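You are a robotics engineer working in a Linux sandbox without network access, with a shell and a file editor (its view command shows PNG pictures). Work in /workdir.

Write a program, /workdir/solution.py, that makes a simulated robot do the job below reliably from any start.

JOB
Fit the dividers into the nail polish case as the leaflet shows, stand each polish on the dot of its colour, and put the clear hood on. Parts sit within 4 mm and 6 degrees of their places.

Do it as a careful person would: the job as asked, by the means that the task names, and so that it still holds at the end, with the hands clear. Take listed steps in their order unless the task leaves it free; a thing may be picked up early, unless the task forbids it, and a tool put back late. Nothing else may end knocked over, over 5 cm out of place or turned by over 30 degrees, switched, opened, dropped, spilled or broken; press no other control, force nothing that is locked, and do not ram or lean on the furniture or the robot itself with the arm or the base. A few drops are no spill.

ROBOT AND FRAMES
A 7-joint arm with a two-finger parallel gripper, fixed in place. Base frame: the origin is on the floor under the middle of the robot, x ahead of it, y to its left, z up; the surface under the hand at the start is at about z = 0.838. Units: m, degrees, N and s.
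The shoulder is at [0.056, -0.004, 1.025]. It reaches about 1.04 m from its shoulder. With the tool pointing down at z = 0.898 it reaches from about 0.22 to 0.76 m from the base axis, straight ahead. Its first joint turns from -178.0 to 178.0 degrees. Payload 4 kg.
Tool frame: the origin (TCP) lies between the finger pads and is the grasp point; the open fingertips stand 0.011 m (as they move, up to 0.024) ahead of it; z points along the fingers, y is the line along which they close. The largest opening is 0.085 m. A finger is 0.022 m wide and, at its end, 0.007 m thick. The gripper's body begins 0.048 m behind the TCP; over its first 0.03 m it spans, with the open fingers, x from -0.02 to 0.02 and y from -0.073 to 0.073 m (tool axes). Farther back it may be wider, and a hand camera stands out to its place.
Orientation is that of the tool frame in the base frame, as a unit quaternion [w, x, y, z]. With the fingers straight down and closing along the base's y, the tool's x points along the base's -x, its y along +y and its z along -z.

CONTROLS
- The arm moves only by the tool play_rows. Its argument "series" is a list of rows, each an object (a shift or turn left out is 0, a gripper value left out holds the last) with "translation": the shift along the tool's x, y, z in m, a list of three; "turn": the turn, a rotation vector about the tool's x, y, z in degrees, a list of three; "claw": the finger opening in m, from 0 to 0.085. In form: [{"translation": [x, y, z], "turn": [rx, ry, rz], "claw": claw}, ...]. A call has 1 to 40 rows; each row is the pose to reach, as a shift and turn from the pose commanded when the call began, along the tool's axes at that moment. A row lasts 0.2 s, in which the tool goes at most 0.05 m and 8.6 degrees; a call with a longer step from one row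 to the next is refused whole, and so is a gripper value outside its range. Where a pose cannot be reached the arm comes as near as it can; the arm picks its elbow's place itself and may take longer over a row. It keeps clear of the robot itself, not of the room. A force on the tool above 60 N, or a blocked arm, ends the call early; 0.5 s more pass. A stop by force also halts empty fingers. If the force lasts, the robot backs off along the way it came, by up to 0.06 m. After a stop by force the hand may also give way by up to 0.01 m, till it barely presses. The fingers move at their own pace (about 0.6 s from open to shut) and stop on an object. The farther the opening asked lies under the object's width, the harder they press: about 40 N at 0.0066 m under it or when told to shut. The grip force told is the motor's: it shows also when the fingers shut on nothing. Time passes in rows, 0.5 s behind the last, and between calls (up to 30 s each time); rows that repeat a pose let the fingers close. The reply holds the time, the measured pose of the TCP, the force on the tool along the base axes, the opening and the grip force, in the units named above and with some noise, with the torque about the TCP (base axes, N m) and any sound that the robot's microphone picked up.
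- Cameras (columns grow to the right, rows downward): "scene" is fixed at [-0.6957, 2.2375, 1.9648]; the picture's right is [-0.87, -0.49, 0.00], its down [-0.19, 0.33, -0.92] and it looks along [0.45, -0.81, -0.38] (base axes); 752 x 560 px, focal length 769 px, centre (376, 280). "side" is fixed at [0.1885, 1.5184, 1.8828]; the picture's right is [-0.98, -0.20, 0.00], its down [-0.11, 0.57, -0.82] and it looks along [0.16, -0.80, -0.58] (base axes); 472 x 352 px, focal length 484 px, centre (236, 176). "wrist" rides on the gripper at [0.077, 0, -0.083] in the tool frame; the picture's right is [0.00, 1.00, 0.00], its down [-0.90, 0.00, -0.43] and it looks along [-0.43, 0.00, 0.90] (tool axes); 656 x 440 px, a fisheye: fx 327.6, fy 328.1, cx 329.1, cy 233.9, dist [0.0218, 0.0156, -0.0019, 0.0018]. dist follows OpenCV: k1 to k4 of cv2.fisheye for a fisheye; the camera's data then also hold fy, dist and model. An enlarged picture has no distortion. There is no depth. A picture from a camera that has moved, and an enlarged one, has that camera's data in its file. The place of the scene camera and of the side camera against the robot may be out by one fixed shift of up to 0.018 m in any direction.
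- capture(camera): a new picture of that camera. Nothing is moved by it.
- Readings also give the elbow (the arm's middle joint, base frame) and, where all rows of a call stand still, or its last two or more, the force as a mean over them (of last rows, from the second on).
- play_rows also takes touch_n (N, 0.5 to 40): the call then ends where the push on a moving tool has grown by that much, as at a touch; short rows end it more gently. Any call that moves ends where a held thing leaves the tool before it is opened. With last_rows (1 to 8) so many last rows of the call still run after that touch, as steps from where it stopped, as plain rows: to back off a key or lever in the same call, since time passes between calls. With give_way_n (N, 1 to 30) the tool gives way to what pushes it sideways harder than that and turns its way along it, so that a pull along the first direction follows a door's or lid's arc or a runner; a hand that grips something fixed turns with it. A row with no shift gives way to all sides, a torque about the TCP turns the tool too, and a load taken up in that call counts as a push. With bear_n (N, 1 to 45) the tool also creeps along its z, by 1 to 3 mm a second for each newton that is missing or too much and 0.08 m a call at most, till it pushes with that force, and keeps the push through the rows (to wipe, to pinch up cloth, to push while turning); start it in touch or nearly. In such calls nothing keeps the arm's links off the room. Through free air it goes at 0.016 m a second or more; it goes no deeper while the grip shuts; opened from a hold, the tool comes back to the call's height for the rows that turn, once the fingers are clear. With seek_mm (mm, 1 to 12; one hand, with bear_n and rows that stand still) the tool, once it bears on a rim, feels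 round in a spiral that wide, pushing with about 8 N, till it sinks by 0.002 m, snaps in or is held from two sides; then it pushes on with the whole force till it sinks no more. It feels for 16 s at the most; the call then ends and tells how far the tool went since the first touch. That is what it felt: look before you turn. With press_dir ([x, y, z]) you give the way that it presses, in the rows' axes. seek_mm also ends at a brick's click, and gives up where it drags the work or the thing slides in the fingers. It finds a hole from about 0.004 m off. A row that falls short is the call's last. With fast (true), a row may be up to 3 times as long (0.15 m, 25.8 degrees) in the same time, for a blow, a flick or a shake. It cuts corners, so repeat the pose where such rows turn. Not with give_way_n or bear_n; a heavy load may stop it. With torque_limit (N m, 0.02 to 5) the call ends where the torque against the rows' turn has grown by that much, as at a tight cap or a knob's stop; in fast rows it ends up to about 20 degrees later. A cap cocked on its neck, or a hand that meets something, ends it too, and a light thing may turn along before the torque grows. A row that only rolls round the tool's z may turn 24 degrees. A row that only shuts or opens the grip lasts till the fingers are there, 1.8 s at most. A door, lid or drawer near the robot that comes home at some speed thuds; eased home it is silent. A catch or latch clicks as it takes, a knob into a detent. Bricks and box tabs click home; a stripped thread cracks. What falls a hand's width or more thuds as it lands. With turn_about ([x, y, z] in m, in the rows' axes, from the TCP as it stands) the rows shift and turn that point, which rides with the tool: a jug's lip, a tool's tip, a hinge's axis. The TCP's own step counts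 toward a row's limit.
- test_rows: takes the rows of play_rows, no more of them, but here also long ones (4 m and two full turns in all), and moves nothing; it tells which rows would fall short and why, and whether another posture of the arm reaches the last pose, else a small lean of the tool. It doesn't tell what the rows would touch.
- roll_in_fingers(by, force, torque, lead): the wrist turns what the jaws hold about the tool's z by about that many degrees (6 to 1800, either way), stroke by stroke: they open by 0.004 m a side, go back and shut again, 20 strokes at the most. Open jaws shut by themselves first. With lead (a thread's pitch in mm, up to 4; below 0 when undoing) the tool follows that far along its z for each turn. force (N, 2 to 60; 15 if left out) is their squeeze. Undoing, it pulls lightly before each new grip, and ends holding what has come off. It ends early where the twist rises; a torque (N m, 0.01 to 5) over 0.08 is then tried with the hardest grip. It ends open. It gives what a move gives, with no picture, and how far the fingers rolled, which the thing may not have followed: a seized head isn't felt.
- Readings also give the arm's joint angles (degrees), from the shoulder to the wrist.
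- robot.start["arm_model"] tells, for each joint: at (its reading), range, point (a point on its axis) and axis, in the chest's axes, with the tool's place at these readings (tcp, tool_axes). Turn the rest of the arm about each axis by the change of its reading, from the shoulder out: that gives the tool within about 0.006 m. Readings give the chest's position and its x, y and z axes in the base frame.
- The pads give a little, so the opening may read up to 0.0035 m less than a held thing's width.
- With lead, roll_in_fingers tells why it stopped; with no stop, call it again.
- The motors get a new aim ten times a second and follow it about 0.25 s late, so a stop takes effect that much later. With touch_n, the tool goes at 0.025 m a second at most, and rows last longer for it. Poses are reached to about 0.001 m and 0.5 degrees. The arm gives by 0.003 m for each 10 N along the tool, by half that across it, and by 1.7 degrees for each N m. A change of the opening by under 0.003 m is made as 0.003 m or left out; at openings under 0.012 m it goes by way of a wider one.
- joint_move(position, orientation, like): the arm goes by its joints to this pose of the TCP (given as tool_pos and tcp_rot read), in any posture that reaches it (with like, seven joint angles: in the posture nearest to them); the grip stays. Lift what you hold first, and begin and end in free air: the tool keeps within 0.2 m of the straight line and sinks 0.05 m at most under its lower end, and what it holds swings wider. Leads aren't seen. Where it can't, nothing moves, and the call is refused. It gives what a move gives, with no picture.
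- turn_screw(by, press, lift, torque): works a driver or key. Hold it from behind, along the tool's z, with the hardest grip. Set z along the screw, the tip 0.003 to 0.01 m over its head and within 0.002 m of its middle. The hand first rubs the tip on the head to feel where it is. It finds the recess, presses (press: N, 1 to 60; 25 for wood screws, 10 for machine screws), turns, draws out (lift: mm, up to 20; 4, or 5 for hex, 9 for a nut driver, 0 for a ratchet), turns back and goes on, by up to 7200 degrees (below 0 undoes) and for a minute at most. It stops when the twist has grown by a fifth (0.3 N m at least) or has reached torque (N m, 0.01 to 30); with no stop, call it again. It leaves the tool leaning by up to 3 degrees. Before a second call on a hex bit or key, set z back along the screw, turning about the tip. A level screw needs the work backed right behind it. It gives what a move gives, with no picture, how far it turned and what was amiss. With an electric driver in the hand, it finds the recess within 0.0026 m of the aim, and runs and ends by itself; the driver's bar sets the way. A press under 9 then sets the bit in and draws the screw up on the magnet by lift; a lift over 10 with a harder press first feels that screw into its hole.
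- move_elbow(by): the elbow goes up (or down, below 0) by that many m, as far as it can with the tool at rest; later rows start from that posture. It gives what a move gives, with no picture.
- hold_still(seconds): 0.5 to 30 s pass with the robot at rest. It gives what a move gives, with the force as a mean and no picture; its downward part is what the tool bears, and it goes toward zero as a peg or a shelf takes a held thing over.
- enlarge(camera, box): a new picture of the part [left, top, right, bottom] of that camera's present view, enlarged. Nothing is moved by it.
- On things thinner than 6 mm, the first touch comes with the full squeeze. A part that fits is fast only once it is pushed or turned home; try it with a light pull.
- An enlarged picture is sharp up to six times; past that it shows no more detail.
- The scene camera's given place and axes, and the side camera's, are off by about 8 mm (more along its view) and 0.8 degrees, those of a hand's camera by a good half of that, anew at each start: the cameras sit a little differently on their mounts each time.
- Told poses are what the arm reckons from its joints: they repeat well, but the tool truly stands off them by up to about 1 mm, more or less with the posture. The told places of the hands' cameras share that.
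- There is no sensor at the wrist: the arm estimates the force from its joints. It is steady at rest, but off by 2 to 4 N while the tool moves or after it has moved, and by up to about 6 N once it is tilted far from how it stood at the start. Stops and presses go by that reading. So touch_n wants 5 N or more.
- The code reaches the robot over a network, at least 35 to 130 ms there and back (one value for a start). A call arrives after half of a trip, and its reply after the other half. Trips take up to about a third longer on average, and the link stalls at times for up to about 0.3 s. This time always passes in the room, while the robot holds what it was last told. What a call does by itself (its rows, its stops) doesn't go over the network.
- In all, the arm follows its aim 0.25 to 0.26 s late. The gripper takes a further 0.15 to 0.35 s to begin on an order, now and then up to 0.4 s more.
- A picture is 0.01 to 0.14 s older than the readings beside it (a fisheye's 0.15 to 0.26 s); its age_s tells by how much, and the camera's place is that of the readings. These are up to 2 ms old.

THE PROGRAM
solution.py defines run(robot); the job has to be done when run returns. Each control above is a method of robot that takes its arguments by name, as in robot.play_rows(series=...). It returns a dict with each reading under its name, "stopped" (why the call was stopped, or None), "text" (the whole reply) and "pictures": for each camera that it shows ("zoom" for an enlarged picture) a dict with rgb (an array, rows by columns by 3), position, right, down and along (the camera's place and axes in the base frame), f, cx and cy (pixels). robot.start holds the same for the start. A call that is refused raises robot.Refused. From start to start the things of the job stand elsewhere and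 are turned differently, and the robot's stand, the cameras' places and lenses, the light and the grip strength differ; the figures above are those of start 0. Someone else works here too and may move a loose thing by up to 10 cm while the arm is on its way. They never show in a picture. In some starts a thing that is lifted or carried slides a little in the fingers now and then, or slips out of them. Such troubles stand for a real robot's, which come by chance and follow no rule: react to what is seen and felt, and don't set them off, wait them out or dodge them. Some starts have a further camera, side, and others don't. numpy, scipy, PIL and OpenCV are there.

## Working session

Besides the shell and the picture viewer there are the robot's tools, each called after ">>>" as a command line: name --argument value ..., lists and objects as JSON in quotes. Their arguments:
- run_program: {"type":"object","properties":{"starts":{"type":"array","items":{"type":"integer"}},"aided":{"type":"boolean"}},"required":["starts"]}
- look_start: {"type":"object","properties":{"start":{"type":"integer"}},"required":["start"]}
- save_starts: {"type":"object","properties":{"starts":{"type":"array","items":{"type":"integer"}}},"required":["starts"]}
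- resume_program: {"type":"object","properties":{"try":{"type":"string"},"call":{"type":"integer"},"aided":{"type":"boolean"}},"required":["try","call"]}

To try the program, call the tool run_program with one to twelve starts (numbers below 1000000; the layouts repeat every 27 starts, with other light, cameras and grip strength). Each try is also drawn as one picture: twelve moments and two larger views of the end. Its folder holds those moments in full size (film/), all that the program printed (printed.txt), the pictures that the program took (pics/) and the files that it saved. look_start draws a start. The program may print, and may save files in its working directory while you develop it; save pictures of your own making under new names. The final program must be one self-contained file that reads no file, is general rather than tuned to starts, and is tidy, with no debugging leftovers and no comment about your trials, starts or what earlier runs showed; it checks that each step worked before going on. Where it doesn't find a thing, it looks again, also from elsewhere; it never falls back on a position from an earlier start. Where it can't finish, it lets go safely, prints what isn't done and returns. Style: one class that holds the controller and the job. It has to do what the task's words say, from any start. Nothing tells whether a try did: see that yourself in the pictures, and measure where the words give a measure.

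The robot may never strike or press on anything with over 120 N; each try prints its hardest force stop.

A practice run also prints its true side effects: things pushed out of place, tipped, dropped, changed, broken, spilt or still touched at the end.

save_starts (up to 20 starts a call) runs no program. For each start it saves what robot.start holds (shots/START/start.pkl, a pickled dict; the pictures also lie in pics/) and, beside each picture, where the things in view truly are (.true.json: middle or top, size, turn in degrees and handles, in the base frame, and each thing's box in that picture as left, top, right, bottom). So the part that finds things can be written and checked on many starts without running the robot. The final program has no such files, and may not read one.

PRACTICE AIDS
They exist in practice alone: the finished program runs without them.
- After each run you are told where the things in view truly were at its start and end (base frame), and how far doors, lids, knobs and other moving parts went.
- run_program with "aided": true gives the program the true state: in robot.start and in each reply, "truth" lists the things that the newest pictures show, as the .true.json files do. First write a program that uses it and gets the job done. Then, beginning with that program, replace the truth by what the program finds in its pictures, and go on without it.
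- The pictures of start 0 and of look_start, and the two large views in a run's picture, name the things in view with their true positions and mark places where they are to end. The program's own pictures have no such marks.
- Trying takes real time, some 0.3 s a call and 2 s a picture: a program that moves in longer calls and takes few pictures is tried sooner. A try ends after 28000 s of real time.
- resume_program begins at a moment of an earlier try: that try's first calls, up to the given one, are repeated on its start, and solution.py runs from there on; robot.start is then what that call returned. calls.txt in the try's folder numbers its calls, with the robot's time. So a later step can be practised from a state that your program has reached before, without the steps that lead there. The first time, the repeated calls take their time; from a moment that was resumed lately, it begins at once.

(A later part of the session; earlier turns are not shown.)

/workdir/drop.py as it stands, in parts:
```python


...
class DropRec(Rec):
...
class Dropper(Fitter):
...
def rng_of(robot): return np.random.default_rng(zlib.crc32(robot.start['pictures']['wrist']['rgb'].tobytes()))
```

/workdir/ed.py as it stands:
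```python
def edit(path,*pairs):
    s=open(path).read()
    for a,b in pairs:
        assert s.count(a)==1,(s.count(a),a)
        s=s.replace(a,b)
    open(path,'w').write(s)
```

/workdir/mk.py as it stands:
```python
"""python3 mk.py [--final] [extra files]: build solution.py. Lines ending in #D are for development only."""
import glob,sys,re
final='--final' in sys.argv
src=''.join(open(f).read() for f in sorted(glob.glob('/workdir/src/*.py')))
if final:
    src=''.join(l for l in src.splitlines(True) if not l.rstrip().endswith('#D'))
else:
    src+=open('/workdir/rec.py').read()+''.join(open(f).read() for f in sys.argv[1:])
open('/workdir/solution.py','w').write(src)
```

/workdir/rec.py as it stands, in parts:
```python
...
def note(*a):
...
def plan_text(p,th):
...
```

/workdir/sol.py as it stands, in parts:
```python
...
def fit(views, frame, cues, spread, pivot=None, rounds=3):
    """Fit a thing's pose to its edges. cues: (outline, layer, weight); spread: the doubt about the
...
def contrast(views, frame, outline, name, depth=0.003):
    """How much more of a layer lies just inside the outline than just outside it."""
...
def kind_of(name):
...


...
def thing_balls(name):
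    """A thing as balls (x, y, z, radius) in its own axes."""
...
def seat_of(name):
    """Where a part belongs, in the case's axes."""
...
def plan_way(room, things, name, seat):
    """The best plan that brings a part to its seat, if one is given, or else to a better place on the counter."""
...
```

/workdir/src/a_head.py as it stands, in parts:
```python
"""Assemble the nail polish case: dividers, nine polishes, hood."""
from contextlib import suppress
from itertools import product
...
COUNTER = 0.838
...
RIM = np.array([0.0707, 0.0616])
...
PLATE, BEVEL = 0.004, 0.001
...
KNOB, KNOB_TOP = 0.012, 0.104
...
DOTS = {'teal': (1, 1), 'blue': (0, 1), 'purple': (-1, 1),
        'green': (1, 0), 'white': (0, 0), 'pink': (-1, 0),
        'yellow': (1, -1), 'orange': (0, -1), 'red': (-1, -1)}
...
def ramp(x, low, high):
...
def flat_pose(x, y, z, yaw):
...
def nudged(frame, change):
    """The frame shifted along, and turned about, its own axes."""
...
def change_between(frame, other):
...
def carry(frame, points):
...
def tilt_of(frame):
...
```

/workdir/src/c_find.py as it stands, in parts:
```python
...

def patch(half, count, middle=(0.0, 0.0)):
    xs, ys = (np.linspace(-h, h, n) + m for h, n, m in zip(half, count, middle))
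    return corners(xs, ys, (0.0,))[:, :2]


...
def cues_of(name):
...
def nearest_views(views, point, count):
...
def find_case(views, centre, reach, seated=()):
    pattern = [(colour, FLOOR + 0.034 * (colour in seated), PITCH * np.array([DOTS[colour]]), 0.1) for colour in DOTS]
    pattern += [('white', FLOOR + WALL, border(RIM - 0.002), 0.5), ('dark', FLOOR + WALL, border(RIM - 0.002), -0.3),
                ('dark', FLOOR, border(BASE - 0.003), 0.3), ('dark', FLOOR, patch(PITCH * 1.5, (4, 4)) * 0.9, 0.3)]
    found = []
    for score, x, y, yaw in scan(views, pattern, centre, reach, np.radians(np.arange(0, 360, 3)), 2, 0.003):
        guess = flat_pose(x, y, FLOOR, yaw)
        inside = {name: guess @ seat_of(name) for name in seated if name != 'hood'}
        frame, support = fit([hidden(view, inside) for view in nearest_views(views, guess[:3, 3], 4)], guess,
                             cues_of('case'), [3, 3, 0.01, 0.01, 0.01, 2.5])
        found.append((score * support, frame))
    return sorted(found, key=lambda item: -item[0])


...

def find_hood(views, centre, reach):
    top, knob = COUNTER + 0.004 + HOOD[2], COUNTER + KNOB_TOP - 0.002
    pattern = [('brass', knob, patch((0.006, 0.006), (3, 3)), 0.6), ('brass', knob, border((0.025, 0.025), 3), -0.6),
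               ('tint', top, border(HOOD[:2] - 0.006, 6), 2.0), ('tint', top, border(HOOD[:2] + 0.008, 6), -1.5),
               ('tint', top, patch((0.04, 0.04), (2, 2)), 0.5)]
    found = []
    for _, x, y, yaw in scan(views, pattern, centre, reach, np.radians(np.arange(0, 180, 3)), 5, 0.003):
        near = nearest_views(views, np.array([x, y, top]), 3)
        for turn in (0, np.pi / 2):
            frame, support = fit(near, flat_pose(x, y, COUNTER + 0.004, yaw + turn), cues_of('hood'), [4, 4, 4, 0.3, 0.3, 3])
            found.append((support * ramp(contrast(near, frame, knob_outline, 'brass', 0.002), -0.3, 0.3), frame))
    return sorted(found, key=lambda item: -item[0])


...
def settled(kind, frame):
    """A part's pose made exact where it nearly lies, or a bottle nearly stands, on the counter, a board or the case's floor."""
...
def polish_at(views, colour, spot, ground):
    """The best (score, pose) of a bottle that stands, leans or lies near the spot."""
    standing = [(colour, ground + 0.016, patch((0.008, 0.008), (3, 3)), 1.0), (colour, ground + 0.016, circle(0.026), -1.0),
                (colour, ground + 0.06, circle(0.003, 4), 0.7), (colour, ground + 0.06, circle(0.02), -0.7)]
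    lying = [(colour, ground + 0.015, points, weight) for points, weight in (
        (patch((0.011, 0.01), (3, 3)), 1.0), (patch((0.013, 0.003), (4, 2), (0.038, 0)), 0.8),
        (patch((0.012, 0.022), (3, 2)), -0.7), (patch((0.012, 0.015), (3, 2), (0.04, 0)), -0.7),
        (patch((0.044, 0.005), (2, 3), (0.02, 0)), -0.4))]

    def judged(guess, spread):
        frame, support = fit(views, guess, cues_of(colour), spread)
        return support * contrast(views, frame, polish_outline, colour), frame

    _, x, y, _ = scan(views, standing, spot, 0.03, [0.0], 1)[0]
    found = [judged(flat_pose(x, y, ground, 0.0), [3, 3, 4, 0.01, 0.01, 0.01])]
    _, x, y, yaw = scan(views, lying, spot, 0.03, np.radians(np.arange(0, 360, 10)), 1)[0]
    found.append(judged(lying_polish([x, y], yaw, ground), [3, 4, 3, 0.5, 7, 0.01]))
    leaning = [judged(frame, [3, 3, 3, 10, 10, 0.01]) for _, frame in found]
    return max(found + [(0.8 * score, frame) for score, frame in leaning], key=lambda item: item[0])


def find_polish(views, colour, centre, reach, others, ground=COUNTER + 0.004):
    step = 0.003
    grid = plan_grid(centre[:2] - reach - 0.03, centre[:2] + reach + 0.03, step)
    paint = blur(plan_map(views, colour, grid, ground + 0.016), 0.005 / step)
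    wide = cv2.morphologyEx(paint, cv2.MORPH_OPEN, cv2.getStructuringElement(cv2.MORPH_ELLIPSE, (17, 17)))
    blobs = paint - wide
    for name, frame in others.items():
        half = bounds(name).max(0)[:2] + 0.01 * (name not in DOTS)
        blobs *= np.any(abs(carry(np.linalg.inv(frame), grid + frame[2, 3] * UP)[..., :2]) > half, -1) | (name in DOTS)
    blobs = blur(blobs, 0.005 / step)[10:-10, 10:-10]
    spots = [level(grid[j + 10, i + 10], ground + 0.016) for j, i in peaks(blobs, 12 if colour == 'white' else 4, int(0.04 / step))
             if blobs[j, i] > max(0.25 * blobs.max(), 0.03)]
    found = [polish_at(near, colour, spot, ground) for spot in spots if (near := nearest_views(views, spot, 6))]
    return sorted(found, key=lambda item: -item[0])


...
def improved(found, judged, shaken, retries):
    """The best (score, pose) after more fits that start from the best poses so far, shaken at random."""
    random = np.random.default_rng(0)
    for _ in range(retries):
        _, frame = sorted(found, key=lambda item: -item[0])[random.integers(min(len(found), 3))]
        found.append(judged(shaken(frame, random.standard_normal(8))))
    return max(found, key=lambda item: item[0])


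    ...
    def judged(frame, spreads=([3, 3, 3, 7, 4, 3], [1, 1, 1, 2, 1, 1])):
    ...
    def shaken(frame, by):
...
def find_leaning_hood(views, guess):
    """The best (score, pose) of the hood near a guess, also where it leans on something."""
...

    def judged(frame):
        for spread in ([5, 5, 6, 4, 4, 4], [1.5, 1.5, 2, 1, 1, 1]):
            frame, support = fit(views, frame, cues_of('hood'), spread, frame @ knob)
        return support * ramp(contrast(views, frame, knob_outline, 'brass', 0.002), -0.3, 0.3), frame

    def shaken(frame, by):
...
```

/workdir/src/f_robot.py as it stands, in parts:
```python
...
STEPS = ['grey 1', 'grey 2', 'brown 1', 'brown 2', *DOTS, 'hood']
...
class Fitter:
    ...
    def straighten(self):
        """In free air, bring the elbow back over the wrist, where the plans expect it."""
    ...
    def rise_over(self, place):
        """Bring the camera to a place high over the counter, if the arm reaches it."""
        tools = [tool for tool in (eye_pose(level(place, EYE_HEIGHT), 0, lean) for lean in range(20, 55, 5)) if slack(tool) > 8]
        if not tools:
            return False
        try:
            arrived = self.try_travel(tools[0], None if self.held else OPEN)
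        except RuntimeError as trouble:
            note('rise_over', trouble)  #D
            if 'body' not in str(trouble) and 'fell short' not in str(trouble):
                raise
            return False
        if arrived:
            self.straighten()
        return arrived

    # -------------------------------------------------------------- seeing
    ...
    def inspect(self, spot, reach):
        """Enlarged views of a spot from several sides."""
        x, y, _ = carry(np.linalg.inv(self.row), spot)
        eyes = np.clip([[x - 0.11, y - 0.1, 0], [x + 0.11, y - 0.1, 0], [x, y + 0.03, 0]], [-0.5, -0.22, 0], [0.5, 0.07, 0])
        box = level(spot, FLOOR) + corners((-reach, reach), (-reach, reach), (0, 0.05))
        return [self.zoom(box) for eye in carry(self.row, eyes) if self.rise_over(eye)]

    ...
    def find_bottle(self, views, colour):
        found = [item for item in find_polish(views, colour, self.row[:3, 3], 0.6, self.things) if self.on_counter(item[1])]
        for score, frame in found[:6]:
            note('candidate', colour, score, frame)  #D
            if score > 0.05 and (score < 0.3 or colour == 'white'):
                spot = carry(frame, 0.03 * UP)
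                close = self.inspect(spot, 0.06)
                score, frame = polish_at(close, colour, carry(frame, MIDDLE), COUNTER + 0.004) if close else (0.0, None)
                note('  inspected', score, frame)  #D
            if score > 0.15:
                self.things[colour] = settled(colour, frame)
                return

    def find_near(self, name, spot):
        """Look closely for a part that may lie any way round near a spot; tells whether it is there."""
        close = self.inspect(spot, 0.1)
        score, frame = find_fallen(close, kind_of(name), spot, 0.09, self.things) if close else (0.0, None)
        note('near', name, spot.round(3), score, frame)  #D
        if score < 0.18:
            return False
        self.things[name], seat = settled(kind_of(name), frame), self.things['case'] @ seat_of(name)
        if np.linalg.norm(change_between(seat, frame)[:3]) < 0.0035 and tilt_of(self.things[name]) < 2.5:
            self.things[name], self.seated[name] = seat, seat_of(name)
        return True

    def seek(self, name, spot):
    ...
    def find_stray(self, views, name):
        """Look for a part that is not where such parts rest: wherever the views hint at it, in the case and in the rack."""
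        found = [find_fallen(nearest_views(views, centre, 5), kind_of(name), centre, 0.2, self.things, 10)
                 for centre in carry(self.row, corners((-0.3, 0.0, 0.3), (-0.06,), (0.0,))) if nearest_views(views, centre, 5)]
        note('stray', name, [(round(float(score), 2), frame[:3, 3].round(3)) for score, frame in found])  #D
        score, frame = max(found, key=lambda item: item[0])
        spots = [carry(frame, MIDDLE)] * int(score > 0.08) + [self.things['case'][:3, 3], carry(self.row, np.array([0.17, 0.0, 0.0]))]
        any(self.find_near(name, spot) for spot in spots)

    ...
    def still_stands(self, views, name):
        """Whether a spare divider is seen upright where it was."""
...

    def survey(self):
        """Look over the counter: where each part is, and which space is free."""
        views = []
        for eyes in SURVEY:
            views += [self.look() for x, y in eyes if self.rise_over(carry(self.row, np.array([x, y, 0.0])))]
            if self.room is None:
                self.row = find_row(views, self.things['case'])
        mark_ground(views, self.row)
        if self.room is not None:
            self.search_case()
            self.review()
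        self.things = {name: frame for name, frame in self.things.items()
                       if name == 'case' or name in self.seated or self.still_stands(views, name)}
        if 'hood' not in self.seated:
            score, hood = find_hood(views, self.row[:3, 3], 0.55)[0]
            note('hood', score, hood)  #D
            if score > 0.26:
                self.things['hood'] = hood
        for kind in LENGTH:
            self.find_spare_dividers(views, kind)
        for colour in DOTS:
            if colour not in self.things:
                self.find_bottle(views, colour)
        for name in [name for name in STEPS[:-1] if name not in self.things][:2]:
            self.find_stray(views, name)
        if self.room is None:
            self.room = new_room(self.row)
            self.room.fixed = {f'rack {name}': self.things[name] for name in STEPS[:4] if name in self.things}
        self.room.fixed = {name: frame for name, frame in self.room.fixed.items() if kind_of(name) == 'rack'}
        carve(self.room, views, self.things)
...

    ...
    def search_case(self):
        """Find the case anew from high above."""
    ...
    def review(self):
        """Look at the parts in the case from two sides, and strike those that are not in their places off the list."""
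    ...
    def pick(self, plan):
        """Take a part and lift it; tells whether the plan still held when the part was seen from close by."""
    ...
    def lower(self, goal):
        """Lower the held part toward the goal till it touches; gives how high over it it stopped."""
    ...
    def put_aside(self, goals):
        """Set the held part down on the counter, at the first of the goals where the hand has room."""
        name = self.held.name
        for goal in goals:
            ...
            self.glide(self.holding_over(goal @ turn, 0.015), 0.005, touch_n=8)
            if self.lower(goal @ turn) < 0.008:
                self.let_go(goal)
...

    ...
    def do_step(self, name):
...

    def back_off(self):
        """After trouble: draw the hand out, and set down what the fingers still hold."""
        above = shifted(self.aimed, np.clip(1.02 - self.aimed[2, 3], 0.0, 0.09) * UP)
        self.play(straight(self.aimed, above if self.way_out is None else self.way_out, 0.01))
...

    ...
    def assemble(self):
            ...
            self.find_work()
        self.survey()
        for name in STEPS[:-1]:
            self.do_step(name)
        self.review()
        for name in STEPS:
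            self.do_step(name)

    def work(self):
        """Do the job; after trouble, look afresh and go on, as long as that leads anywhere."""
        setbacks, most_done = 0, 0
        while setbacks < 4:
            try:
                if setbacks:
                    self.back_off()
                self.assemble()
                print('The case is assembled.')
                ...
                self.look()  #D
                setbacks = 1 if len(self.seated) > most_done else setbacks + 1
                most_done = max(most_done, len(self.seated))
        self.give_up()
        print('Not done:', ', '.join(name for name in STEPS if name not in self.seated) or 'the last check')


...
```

```bash
cd /workdir && python3 - <<'E'
from ed import edit
edit('src/c_find.py',
("""        for turn in (0, np.pi / 2):
            frame, support = fit(near, flat_pose(x, y, COUNTER + 0.004, yaw + turn), cues_of('hood'), [4, 4, 4, 0.3, 0.3, 3])
            found.append((support * ramp(contrast(near, frame, knob_outline, 'brass', 0.002), -0.3, 0.3), frame))
    return sorted(found, key=lambda item: -item[0])
""",
"""        found.append(ranked(fit_hood(near, flat_pose(x, y, COUNTER + 0.004, yaw + turn), [[4, 4, 4, 0.3, 0.3, 3]])
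                            for turn in (0, np.pi / 2))[0])
    return ranked(found)
"""),
("""def find_hood(views, centre, reach):
""",
"""def fit_hood(views, frame, spreads):
    for spread in spreads:
        frame, support = fit(views, frame, cues_of('hood'), spread, nudged(frame, [0, 0, KNOB_TOP, 0, 0, 0]))
    return support * ramp(contrast(views, frame, knob_outline, 'brass', 0.002), -0.3, 0.3), frame


def find_hood(views, centre, reach):
"""),
("""    def judged(frame):
        for spread in ([5, 5, 6, 4, 4, 4], [1.5, 1.5, 2, 1, 1, 1]):
            frame, support = fit(views, frame, cues_of('hood'), spread, frame @ knob)
        return support * ramp(contrast(views, frame, knob_outline, 'brass', 0.002), -0.3, 0.3), frame
""",
"""    def judged(frame):
        return fit_hood(views, frame, [[5, 5, 6, 4, 4, 4], [1.5, 1.5, 2, 1, 1, 1]])
"""),
("""def patch(half, count""",
'''def ranked(found):
    """Pairs of a score and a pose, the best first."""
    return sorted(found, key=lambda item: -item[0])


def patch(half, count'''),
("""        _, frame = sorted(found, key=lambda item: -item[0])[random.integers(min(len(found), 3))]
        found.append(judged(shaken(frame, random.standard_normal(8))))
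    return max(found, key=lambda item: item[0])
""",
"""        _, frame = ranked(found)[random.integers(min(len(found), 3))]
        found.append(judged(shaken(frame, random.standard_normal(8))))
    return ranked(found)[0]
"""),
("""    return max(found + [(0.8 * score, frame) for score, frame in leaning], key=lambda item: item[0])""",
"""    return ranked(found + [(0.8 * score, frame) for score, frame in leaning])[0]"""),
("""    found = [polish_at(near, colour, spot, ground) for spot in spots if (near := nearest_views(views, spot, 6))]
    return sorted(found, key=lambda item: -item[0])""",
"""    return ranked(polish_at(near, colour, spot, ground) for spot in spots if (near := nearest_views(views, spot, 6)))"""),
)
s=open('src/c_find.py').read().replace("return sorted(found, key=lambda item: -item[0])\n","return ranked(found)\n")
s=s.replace('''the best first."""
    return ranked(found)''','''the best first."""
    return sorted(found, key=lambda item: -item[0])''')
open('src/c_find.py','w').write(s)

edit('src/f_robot.py',
("""            if 'body' not in str(trouble) and 'fell short' not in str(trouble):
                raise
            return False
        if arrived:
            self.straighten()
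        return arrived
""",
"""            if 'body' not in str(trouble) and 'fell short' not in str(trouble):
                raise
            arrived = False
        if self.tool[2, 3] > 1.1:
            self.straighten()
        return arrived
"""),
("[-0.5, -0.22, 0], [0.5, 0.07, 0])","[-0.5, -0.14, 0], [0.5, 0.07, 0])"),
("""        if score < 0.18:
            return False
        self.things[name], seat = settled(kind_of(name), frame), self.things['case'] @ seat_of(name)
        if np.linalg.norm(change_between(seat, frame)[:3]) < 0.0035 and tilt_of(self.things[name]) < 2.5:
            self.things[name], self.seated[name] = seat, seat_of(name)
        return True
""",
"""        if score < 0.26:
            return False
        self.things[name] = settled(kind_of(name), frame)
        self.count_if_seated(name)
        return True

    def count_if_seated(self, name):
        frame, seat = self.things[name], self.things['case'] @ seat_of(name)
        if np.linalg.norm((seat - frame)[:3, 3]) < 0.0035 and tilt_of(frame) < 2.5:
            self.things[name], self.seated[name] = seat, seat_of(name)
"""),
("""        score, frame = max(found, key=lambda item: item[0])
        spots""","""        score, frame = ranked(found)[0]
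        spots"""),
("""    def survey(self):
""",
'''    def search_hood(self, views):
        """Find the hood. Unless the views show it plainly where it was left, look closely: it may lean on something."""
        self.seated.pop('hood', None)
        known = self.things.pop('hood', None)
        for score, frame in find_hood(views, self.row[:3, 3], 0.55)[:3]:
            note('hood', score, frame)  #D
            undisturbed = self.room is None or known is not None and np.linalg.norm((known - frame)[:3, 3]) < 0.005
            if score < 0.26 or not undisturbed:
                close = self.inspect(frame[:3, 3], 0.12)
                score, frame = find_leaning_hood(close, frame) if close else (0.0, None)
                note('  leaning hood', score, frame)  #D
                if score < 0.42:
                    continue
            self.things['hood'] = frame
            return
        raise RuntimeError('the hood is not in sight')

    def case_is_covered(self):
        points = carry(self.things['hood'], thing_balls('hood')[:, :3])
        return np.all(abs(carry(np.linalg.inv(self.things['case']), points)[:, :2]) < RIM - PLATE, 1).any()

    def survey(self):
'''),
("""        if self.room is not None:
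            self.search_case()
            self.review()
        self.things = {name: frame for name, frame in self.things.items()
                       if name == 'case' or name in self.seated or self.still_stands(views, name)}
        if 'hood' not in self.seated:
            score, hood = find_hood(views, self.row[:3, 3], 0.55)[0]
            note('hood', score, hood)  #D
            if score > 0.26:
                self.things['hood'] = hood
        for kind""",
"""        self.search_hood(views)
        if self.case_is_covered():
            with suppress(RuntimeError):
                self.search_case()
        elif self.room is not None:
            self.search_case()
            self.review()
        self.things = {name: frame for name, frame in self.things.items()
                       if name in ('case', 'hood', *self.seated) or self.still_stands(views, name)}
        for kind"""),
("if name not in self.things][:2]:","if name not in self.things][:4]:"),
("""            if self.lower(goal @ turn) < 0.008:""","""            if self.lower(goal @ turn) < (0.016 if name in DOTS else 0.008):"""),
("""    def back_off(self):
""",
'''    def uncover_case(self):
        """Take off a hood that lies on the case without closing it, and look afresh."""
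        for _ in range(4):
            plan = plan_way(self.room, self.things, 'hood', None)
            if plan is None:
                break
            note('UNCOVER', plan.goal, plan_text(plan, self.things))  #D
            if self.pick(plan):
                self.put_aside([plan.goal])
                return self.survey()
        raise RuntimeError('the hand has no room to take the hood off')

    def back_off(self):
'''),
("""        self.survey()
        for name in STEPS[:-1]:
            self.do_step(name)
        self.review()
        for name in STEPS:
            self.do_step(name)
""",
"""        self.survey()
        if len(self.seated) == len(STEPS) - 1:
            self.count_if_seated('hood')
        if 'hood' in self.seated:
            return
        if self.case_is_covered():
            self.uncover_case()
        for name in STEPS[:-1]:
            self.do_step(name)
        self.review()
        for name in STEPS:
            self.do_step(name)
"""),
("""        setbacks, most_done = 0, 0
        while setbacks < 4:
            try:
                if setbacks:
                    self.back_off()
""",
"""        setbacks = Counter()
        while setbacks[len(self.seated)] < 4:
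            try:
                if setbacks:
                    self.back_off()
"""),
("""                setbacks = 1 if len(self.seated) > most_done else setbacks + 1
                most_done = max(most_done, len(self.seated))
""",
"""                setbacks[len(self.seated)] += 1
"""),
)
edit('src/a_head.py',("from contextlib","from collections import Counter\nfrom contextlib"))
E
grep -n "sorted(found" src/*.py; python3 mk.py && python3 -c "import solution"; cat t32.py
```

```text
src/c_find.py:7:    return sorted(found, key=lambda item: -item[0])
from dev import *
def surveys(run):
    J=job(run); out=[]; cur=[]
    L=open(f'runs/{run}/log.txt').read().splitlines()
    for l in L:
        m=re.match(r'\[(\d+)\] hood ',l)
        if m:
            n=int(m.group(1)); caps=[k for k in range(n,0,-1) if J.R[k][0]=='capture'][:14][::-1]
            yield J,caps
import re
for run in sys.argv[1:]:
    for i,(J,caps) in enumerate(surveys(run)):
        if i>1: break
        V=[J.view(n) for n in caps]
        T=[t for n in caps for t in J.R[n][2].get('truth',[]) if t['name']=='clear hood'][-1]
        F=find_hood(V,J.row[:3,3],.55)
        c=lambda f:(f[:3,3]+.052*UP-T['centre'])*1e3
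        print(run,'best %.2f'%F[0][0],c(F[0][1]).round(1),round(wrap(np.degrees(azimuth(F[0][1][:3,0]))-T['yaw'],180),1),'others',[round(s,2) for s,f in F[1:] if np.linalg.norm(c(f))>15][:2],'rot90',[round(s,2) for s,f in F[1:] if np.linalg.norm(c(f))<15][:1],flush=True)
```

```bash
cd /workdir && python3 - <<'E'
from ed import edit
edit('src/f_robot.py',("while setbacks[len(self.seated)] < 4:","while setbacks[len(self.seated)] < 5:"),
("np.clip(1.02 - self.aimed[2, 3], 0.0, 0.09)","np.clip(1.07 - self.aimed[2, 3], 0.0, 0.1)"))
import glob,re,numpy as np
rows=[]
for f in sorted(glob.glob('runs/02[0-5]_*/log.txt')+glob.glob('runs/01[89]_*/log.txt')):
    L=open(f).read().splitlines()
    for i,l in enumerate(L):
        m=re.match(r'\[(\d+)\] again (\w+) ([\d.]+) ([-\d.]+)',l)
        if m and m.group(2) not in('hood','grey','brown'):
            nxt=L[i+1] if i+1<len(L) else ''
            rows.append((float(m.group(3)),float(m.group(4)),m.group(2),'SEAT' in nxt,f[5:-8],m.group(1)))
for seat in (False,True):
    r=sorted(x for x in rows if x[3]==seat); print(seat,len(r),np.percentile([x[0] for x in r],[1,5,25,50]).round(2))
    for x in r[:22]: print('  ',x)
E
OMP_NUM_THREADS=1 python3 t32.py 020_start100 020_start99 025_start145 024_start138
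```

```text
False 279 [0.28 0.36 0.64 0.68]
   (0.2463, 0.2821, 'teal', False, '025_start146', '917')
   (0.2514, 0.342, 'teal', False, '025_start146', '893')
   (0.2713, 0.2544, 'teal', False, '025_start156', '827')
   (0.2842, 0.2416, 'teal', False, '025_start146', '909')
   (0.2848, 0.2649, 'teal', False, '025_start147', '863')
   (0.3054, 0.3633, 'teal', False, '025_start156', '819')
   (0.3091, 0.2903, 'teal', False, '025_start146', '925')
   (0.3105, -0.1885, 'teal', False, '025_start146', '762')
   (0.324, 0.3691, 'teal', False, '025_start147', '996')
   (0.3407, 0.1953, 'teal', False, '025_start146', '885')
   (0.3412, 0.1805, 'teal', False, '025_start146', '901')
   (0.3437, 0.285, 'teal', False, '025_start146', '637')
   (0.3509, 0.4153, 'teal', False, '020_start99', '500')
   (0.3602, 0.2898, 'teal', False, '025_start156', '676')
   (0.3625, 0.2517, 'teal', False, '025_start156', '966')
   (0.3702, 0.386, 'teal', False, '025_start146', '640')
   (0.3751, 0.2736, 'teal', False, '025_start156', '835')
   (0.4056, 0.6364, 'pink', False, '021_start110', '346')
   (0.4217, 0.2515, 'teal', False, '025_start146', '755')
   (0.4223, 0.2968, 'teal', False, '025_start156', '673')
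   (0.4339, 0.4854, 'white', False, '018_start73', '360')
   (0.4359, 0.6667, 'green', False, '020_start114', '213')
True 646 [0.24 0.43 0.51 0.57]
   (0.1365, 0.0047, 'green', True, '025_start147', '643')
   (0.1922, 0.0597, 'blue', True, '025_start156', '590')
   (0.1977, 0.0097, 'orange', True, '025_start156', '590')
   (0.2114, 0.0117, 'red', True, '025_start146', '560')
   (0.2228, -0.1055, 'white', True, '025_start147', '643')
   (0.2368, 0.007, 'green', True, '025_start156', '590')
   (0.241, 0.0, 'orange', True, '025_start147', '643')
   (0.2454, 0.0, 'orange', True, '025_start146', '560')
   (0.2605, 0.0034, 'red', True, '025_start147', '643')
   (0.2767, 0.0178, 'green', True, '025_start146', '560')
   (0.2919, 0.4053, 'pink', True, '025_start156', '590')
   (0.2923, 0.0033, 'yellow', True, '025_start147', '643')
   (0.2964, 0.0571, 'white', True, '025_start156', '590')
   (0.303, 0.0002, 'yellow', True, '025_start146', '560')
   (0.3093, 0.036, 'white', True, '025_start146', '560')
   (0.3174, 0.0, 'yellow', True, '025_start156', '590')
   (0.3232, 0.1689, 'teal', True, '025_start156', '590')
   (0.3567, 0.3825, 'white', True, '021_start113', '398')
   (0.3573, 0.5408, 'red', True, '025_start156', '590')
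   (0.3625, 0.7699, 'blue', True, '021_start110', '408')
   (0.3932, 0.6185, 'green', True, '018_start62', '332')
   (0.3986, 0.597, 'green', True, '025_start146', '268')
020_start100 best 0.67 [0.1 0.2 0. ] 0.0 others [np.float64(0.1), np.float64(0.09)] rot90 []
020_start99 best 0.52 [ 2.1 -1.2 -2.7] -0.1 others [np.float64(0.16), np.float64(0.11)] rot90 []
020_start99 best 0.46 [ 0.1 -1.  -1.4] -0.3 others [np.float64(0.13), np.float64(0.09)] rot90 []
025_start145 best 0.73 [ 0.3  0.9 -0.7] -0.2 others [np.float64(0.12), np.float64(0.11)] rot90 []
025_start145 best 0.61 [ 0.1  0.3 -0.4] 0.3 others [np.float64(0.12), np.float64(0.1)] rot90 []
024_start138 best 0.76 [-0.2  1.   0.1] 0.1 others [np.float64(0.16), np.float64(0.12)] rot90 []
024_start138 best 0.79 [ 0.   0.9 -0.3] 0.1 others [np.float64(0.12), np.float64(0.11)] rot90 []
```

```bash
cd /workdir && python3 - <<'E'
import glob,re,numpy as np
rows=[]
for f in sorted(glob.glob('runs/02[0-5]_*/log.txt')+glob.glob('runs/01[89]_*/log.txt')):
    L=open(f).read().splitlines(); col=None
    for i,l in enumerate(L):
        m=re.match(r'\[(\d+)\] candidate (\w+) ([-\d.]+)',l)
        if m: col,s0=m.group(2),float(m.group(3)); 
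        if m and s0>=.3 and col!='white': rows.append((s0,s0,col,f[5:-8],m.group(1)))
        m=re.match(r'\[(\d+)\]   inspected ([-\d.]+)',l)
        if m: rows.append((float(m.group(2)),s0,col,f[5:-8],m.group(1)))
rows.sort()
print(len(rows)); 
for r in rows:
    if .085<r[0]<.3: print(r)
E
```

```text
1212
(0.0856, 0.1404, 'teal', '025_start156', '727')
(0.0861, 0.0634, 'pink', '025_start147', '964')
(0.0864, 0.0579, 'red', '025_start156', '952')
(0.0883, 0.14, 'teal', '025_start147', '649')
(0.0913, 0.1194, 'teal', '025_start147', '799')
(0.0914, 0.1301, 'white', '025_start147', '667')
(0.0917, 0.1039, 'orange', '021_start111', '102')
(0.092, 0.0646, 'red', '025_start156', '659')
(0.0947, 0.054, 'pink', '025_start156', '940')
(0.0963, 0.0583, 'red', '025_start156', '793')
(0.1006, 0.1293, 'white', '018_start73', '185')
(0.1034, 0.0542, 'pink', '025_start156', '647')
(0.1085, 0.0808, 'pink', '021_start111', '85')
(0.1202, 0.1772, 'teal', '025_start145', '207')
(0.1249, 0.1851, 'teal', '025_start146', '566')
(0.131, 0.1124, 'white', '018_start73', '197')
(0.1313, 0.1854, 'pink', '021_start111', '83')
(0.1425, 0.0826, 'pink', '025_start156', '641')
(0.1444, 0.0809, 'pink', '025_start156', '447')
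(0.1569, 0.1681, 'teal', '025_start146', '692')
(0.1611, 0.1435, 'teal', '025_start146', '815')
(0.1813, 0.1848, 'white', '018_start73', '172')
(0.1816, 0.1245, 'white', '021_start109', '396')
(0.1968, 0.1267, 'white', '021_start109', '391')
(0.2185, 0.1703, 'white', '020_start100', '69')
(0.2216, 0.3367, 'white', '019_start90', '58')
(0.2244, 0.1668, 'white', '021_start109', '555')
(0.2249, 0.3607, 'white', '021_start117', '414')
(0.2398, 0.3551, 'white', '024_start136', '112')
(0.2411, 0.3904, 'white', '018_start71', '61')
(0.2424, 0.1516, 'white', '018_start73', '65')
(0.2462, 0.1594, 'white', '018_start73', '252')
(0.2474, 0.3921, 'white', '018_start67', '59')
(0.2526, 0.3819, 'white', '020_start112', '62')
(0.2531, 0.4373, 'white', '021_start109', '168')
(0.2598, 0.3284, 'white', '021_start117', '59')
(0.2598, 0.3624, 'white', '024_start136', '237')
(0.2598, 0.4588, 'white', '018_start58', '201')
(0.2675, 0.4497, 'white', '020_start98', '58')
(0.2678, 0.3327, 'white', '021_start117', '171')
(0.2681, 0.329, 'white', '024_start144', '218')
(0.2684, 0.3366, 'white', '021_start117', '282')
(0.2684, 0.3493, 'white', '021_start117', '345')
(0.2705, 0.3672, 'white', '024_start136', '375')
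(0.2717, 0.3291, 'white', '024_start144', '65')
(0.2763, 0.3716, 'white', '024_start144', '128')
(0.2872, 0.454, 'white', '019_start82', '76')
(0.2884, 0.3986, 'white', '024_start136', '60')
(0.2901, 0.3755, 'white', '018_start77', '61')
(0.2904, 0.3973, 'white', '018_start58', '58')
(0.2956, 0.1067, 'red', '025_start146', '483')
(0.2971, 0.2337, 'purple', '021_start111', '65')
```

```bash
cd /workdir && python3 - <<'E'
from ed import edit
edit('src/f_robot.py',("            if score > 0.15:\n","            if score > (0.15 if colour == 'white' else 0.22):\n"))
E
cat > x4.py <<'E'
class Late(Dropper):
    hood_fuse=None
    def pick(self,plan):
        if plan.name=='hood' and plan.seats and self.hood_fuse is not None:
            self.drops['hood'],self.hood_fuse=self.hood_fuse,None
        return Dropper.pick(self,plan)
def run(robot):
    np.set_printoptions(suppress=True,linewidth=200)
    rng=rng_of(robot); F=Late(DropRec(robot))
    names=list(rng.choice(list(DOTS),1,replace=False))
    F.drops={str(n):int(rng.integers(10,34)) for n in names}; F.hood_fuse=int(rng.integers(14,28))
    F.drops[STEPS[rng.integers(0,4)]]=int(rng.integers(4,26))
    F.work()
E
python3 mk.py drop.py x4.py && cp solution.py v/sol_026.py && python3 -c "import solution"
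```

```text
(no output)
```

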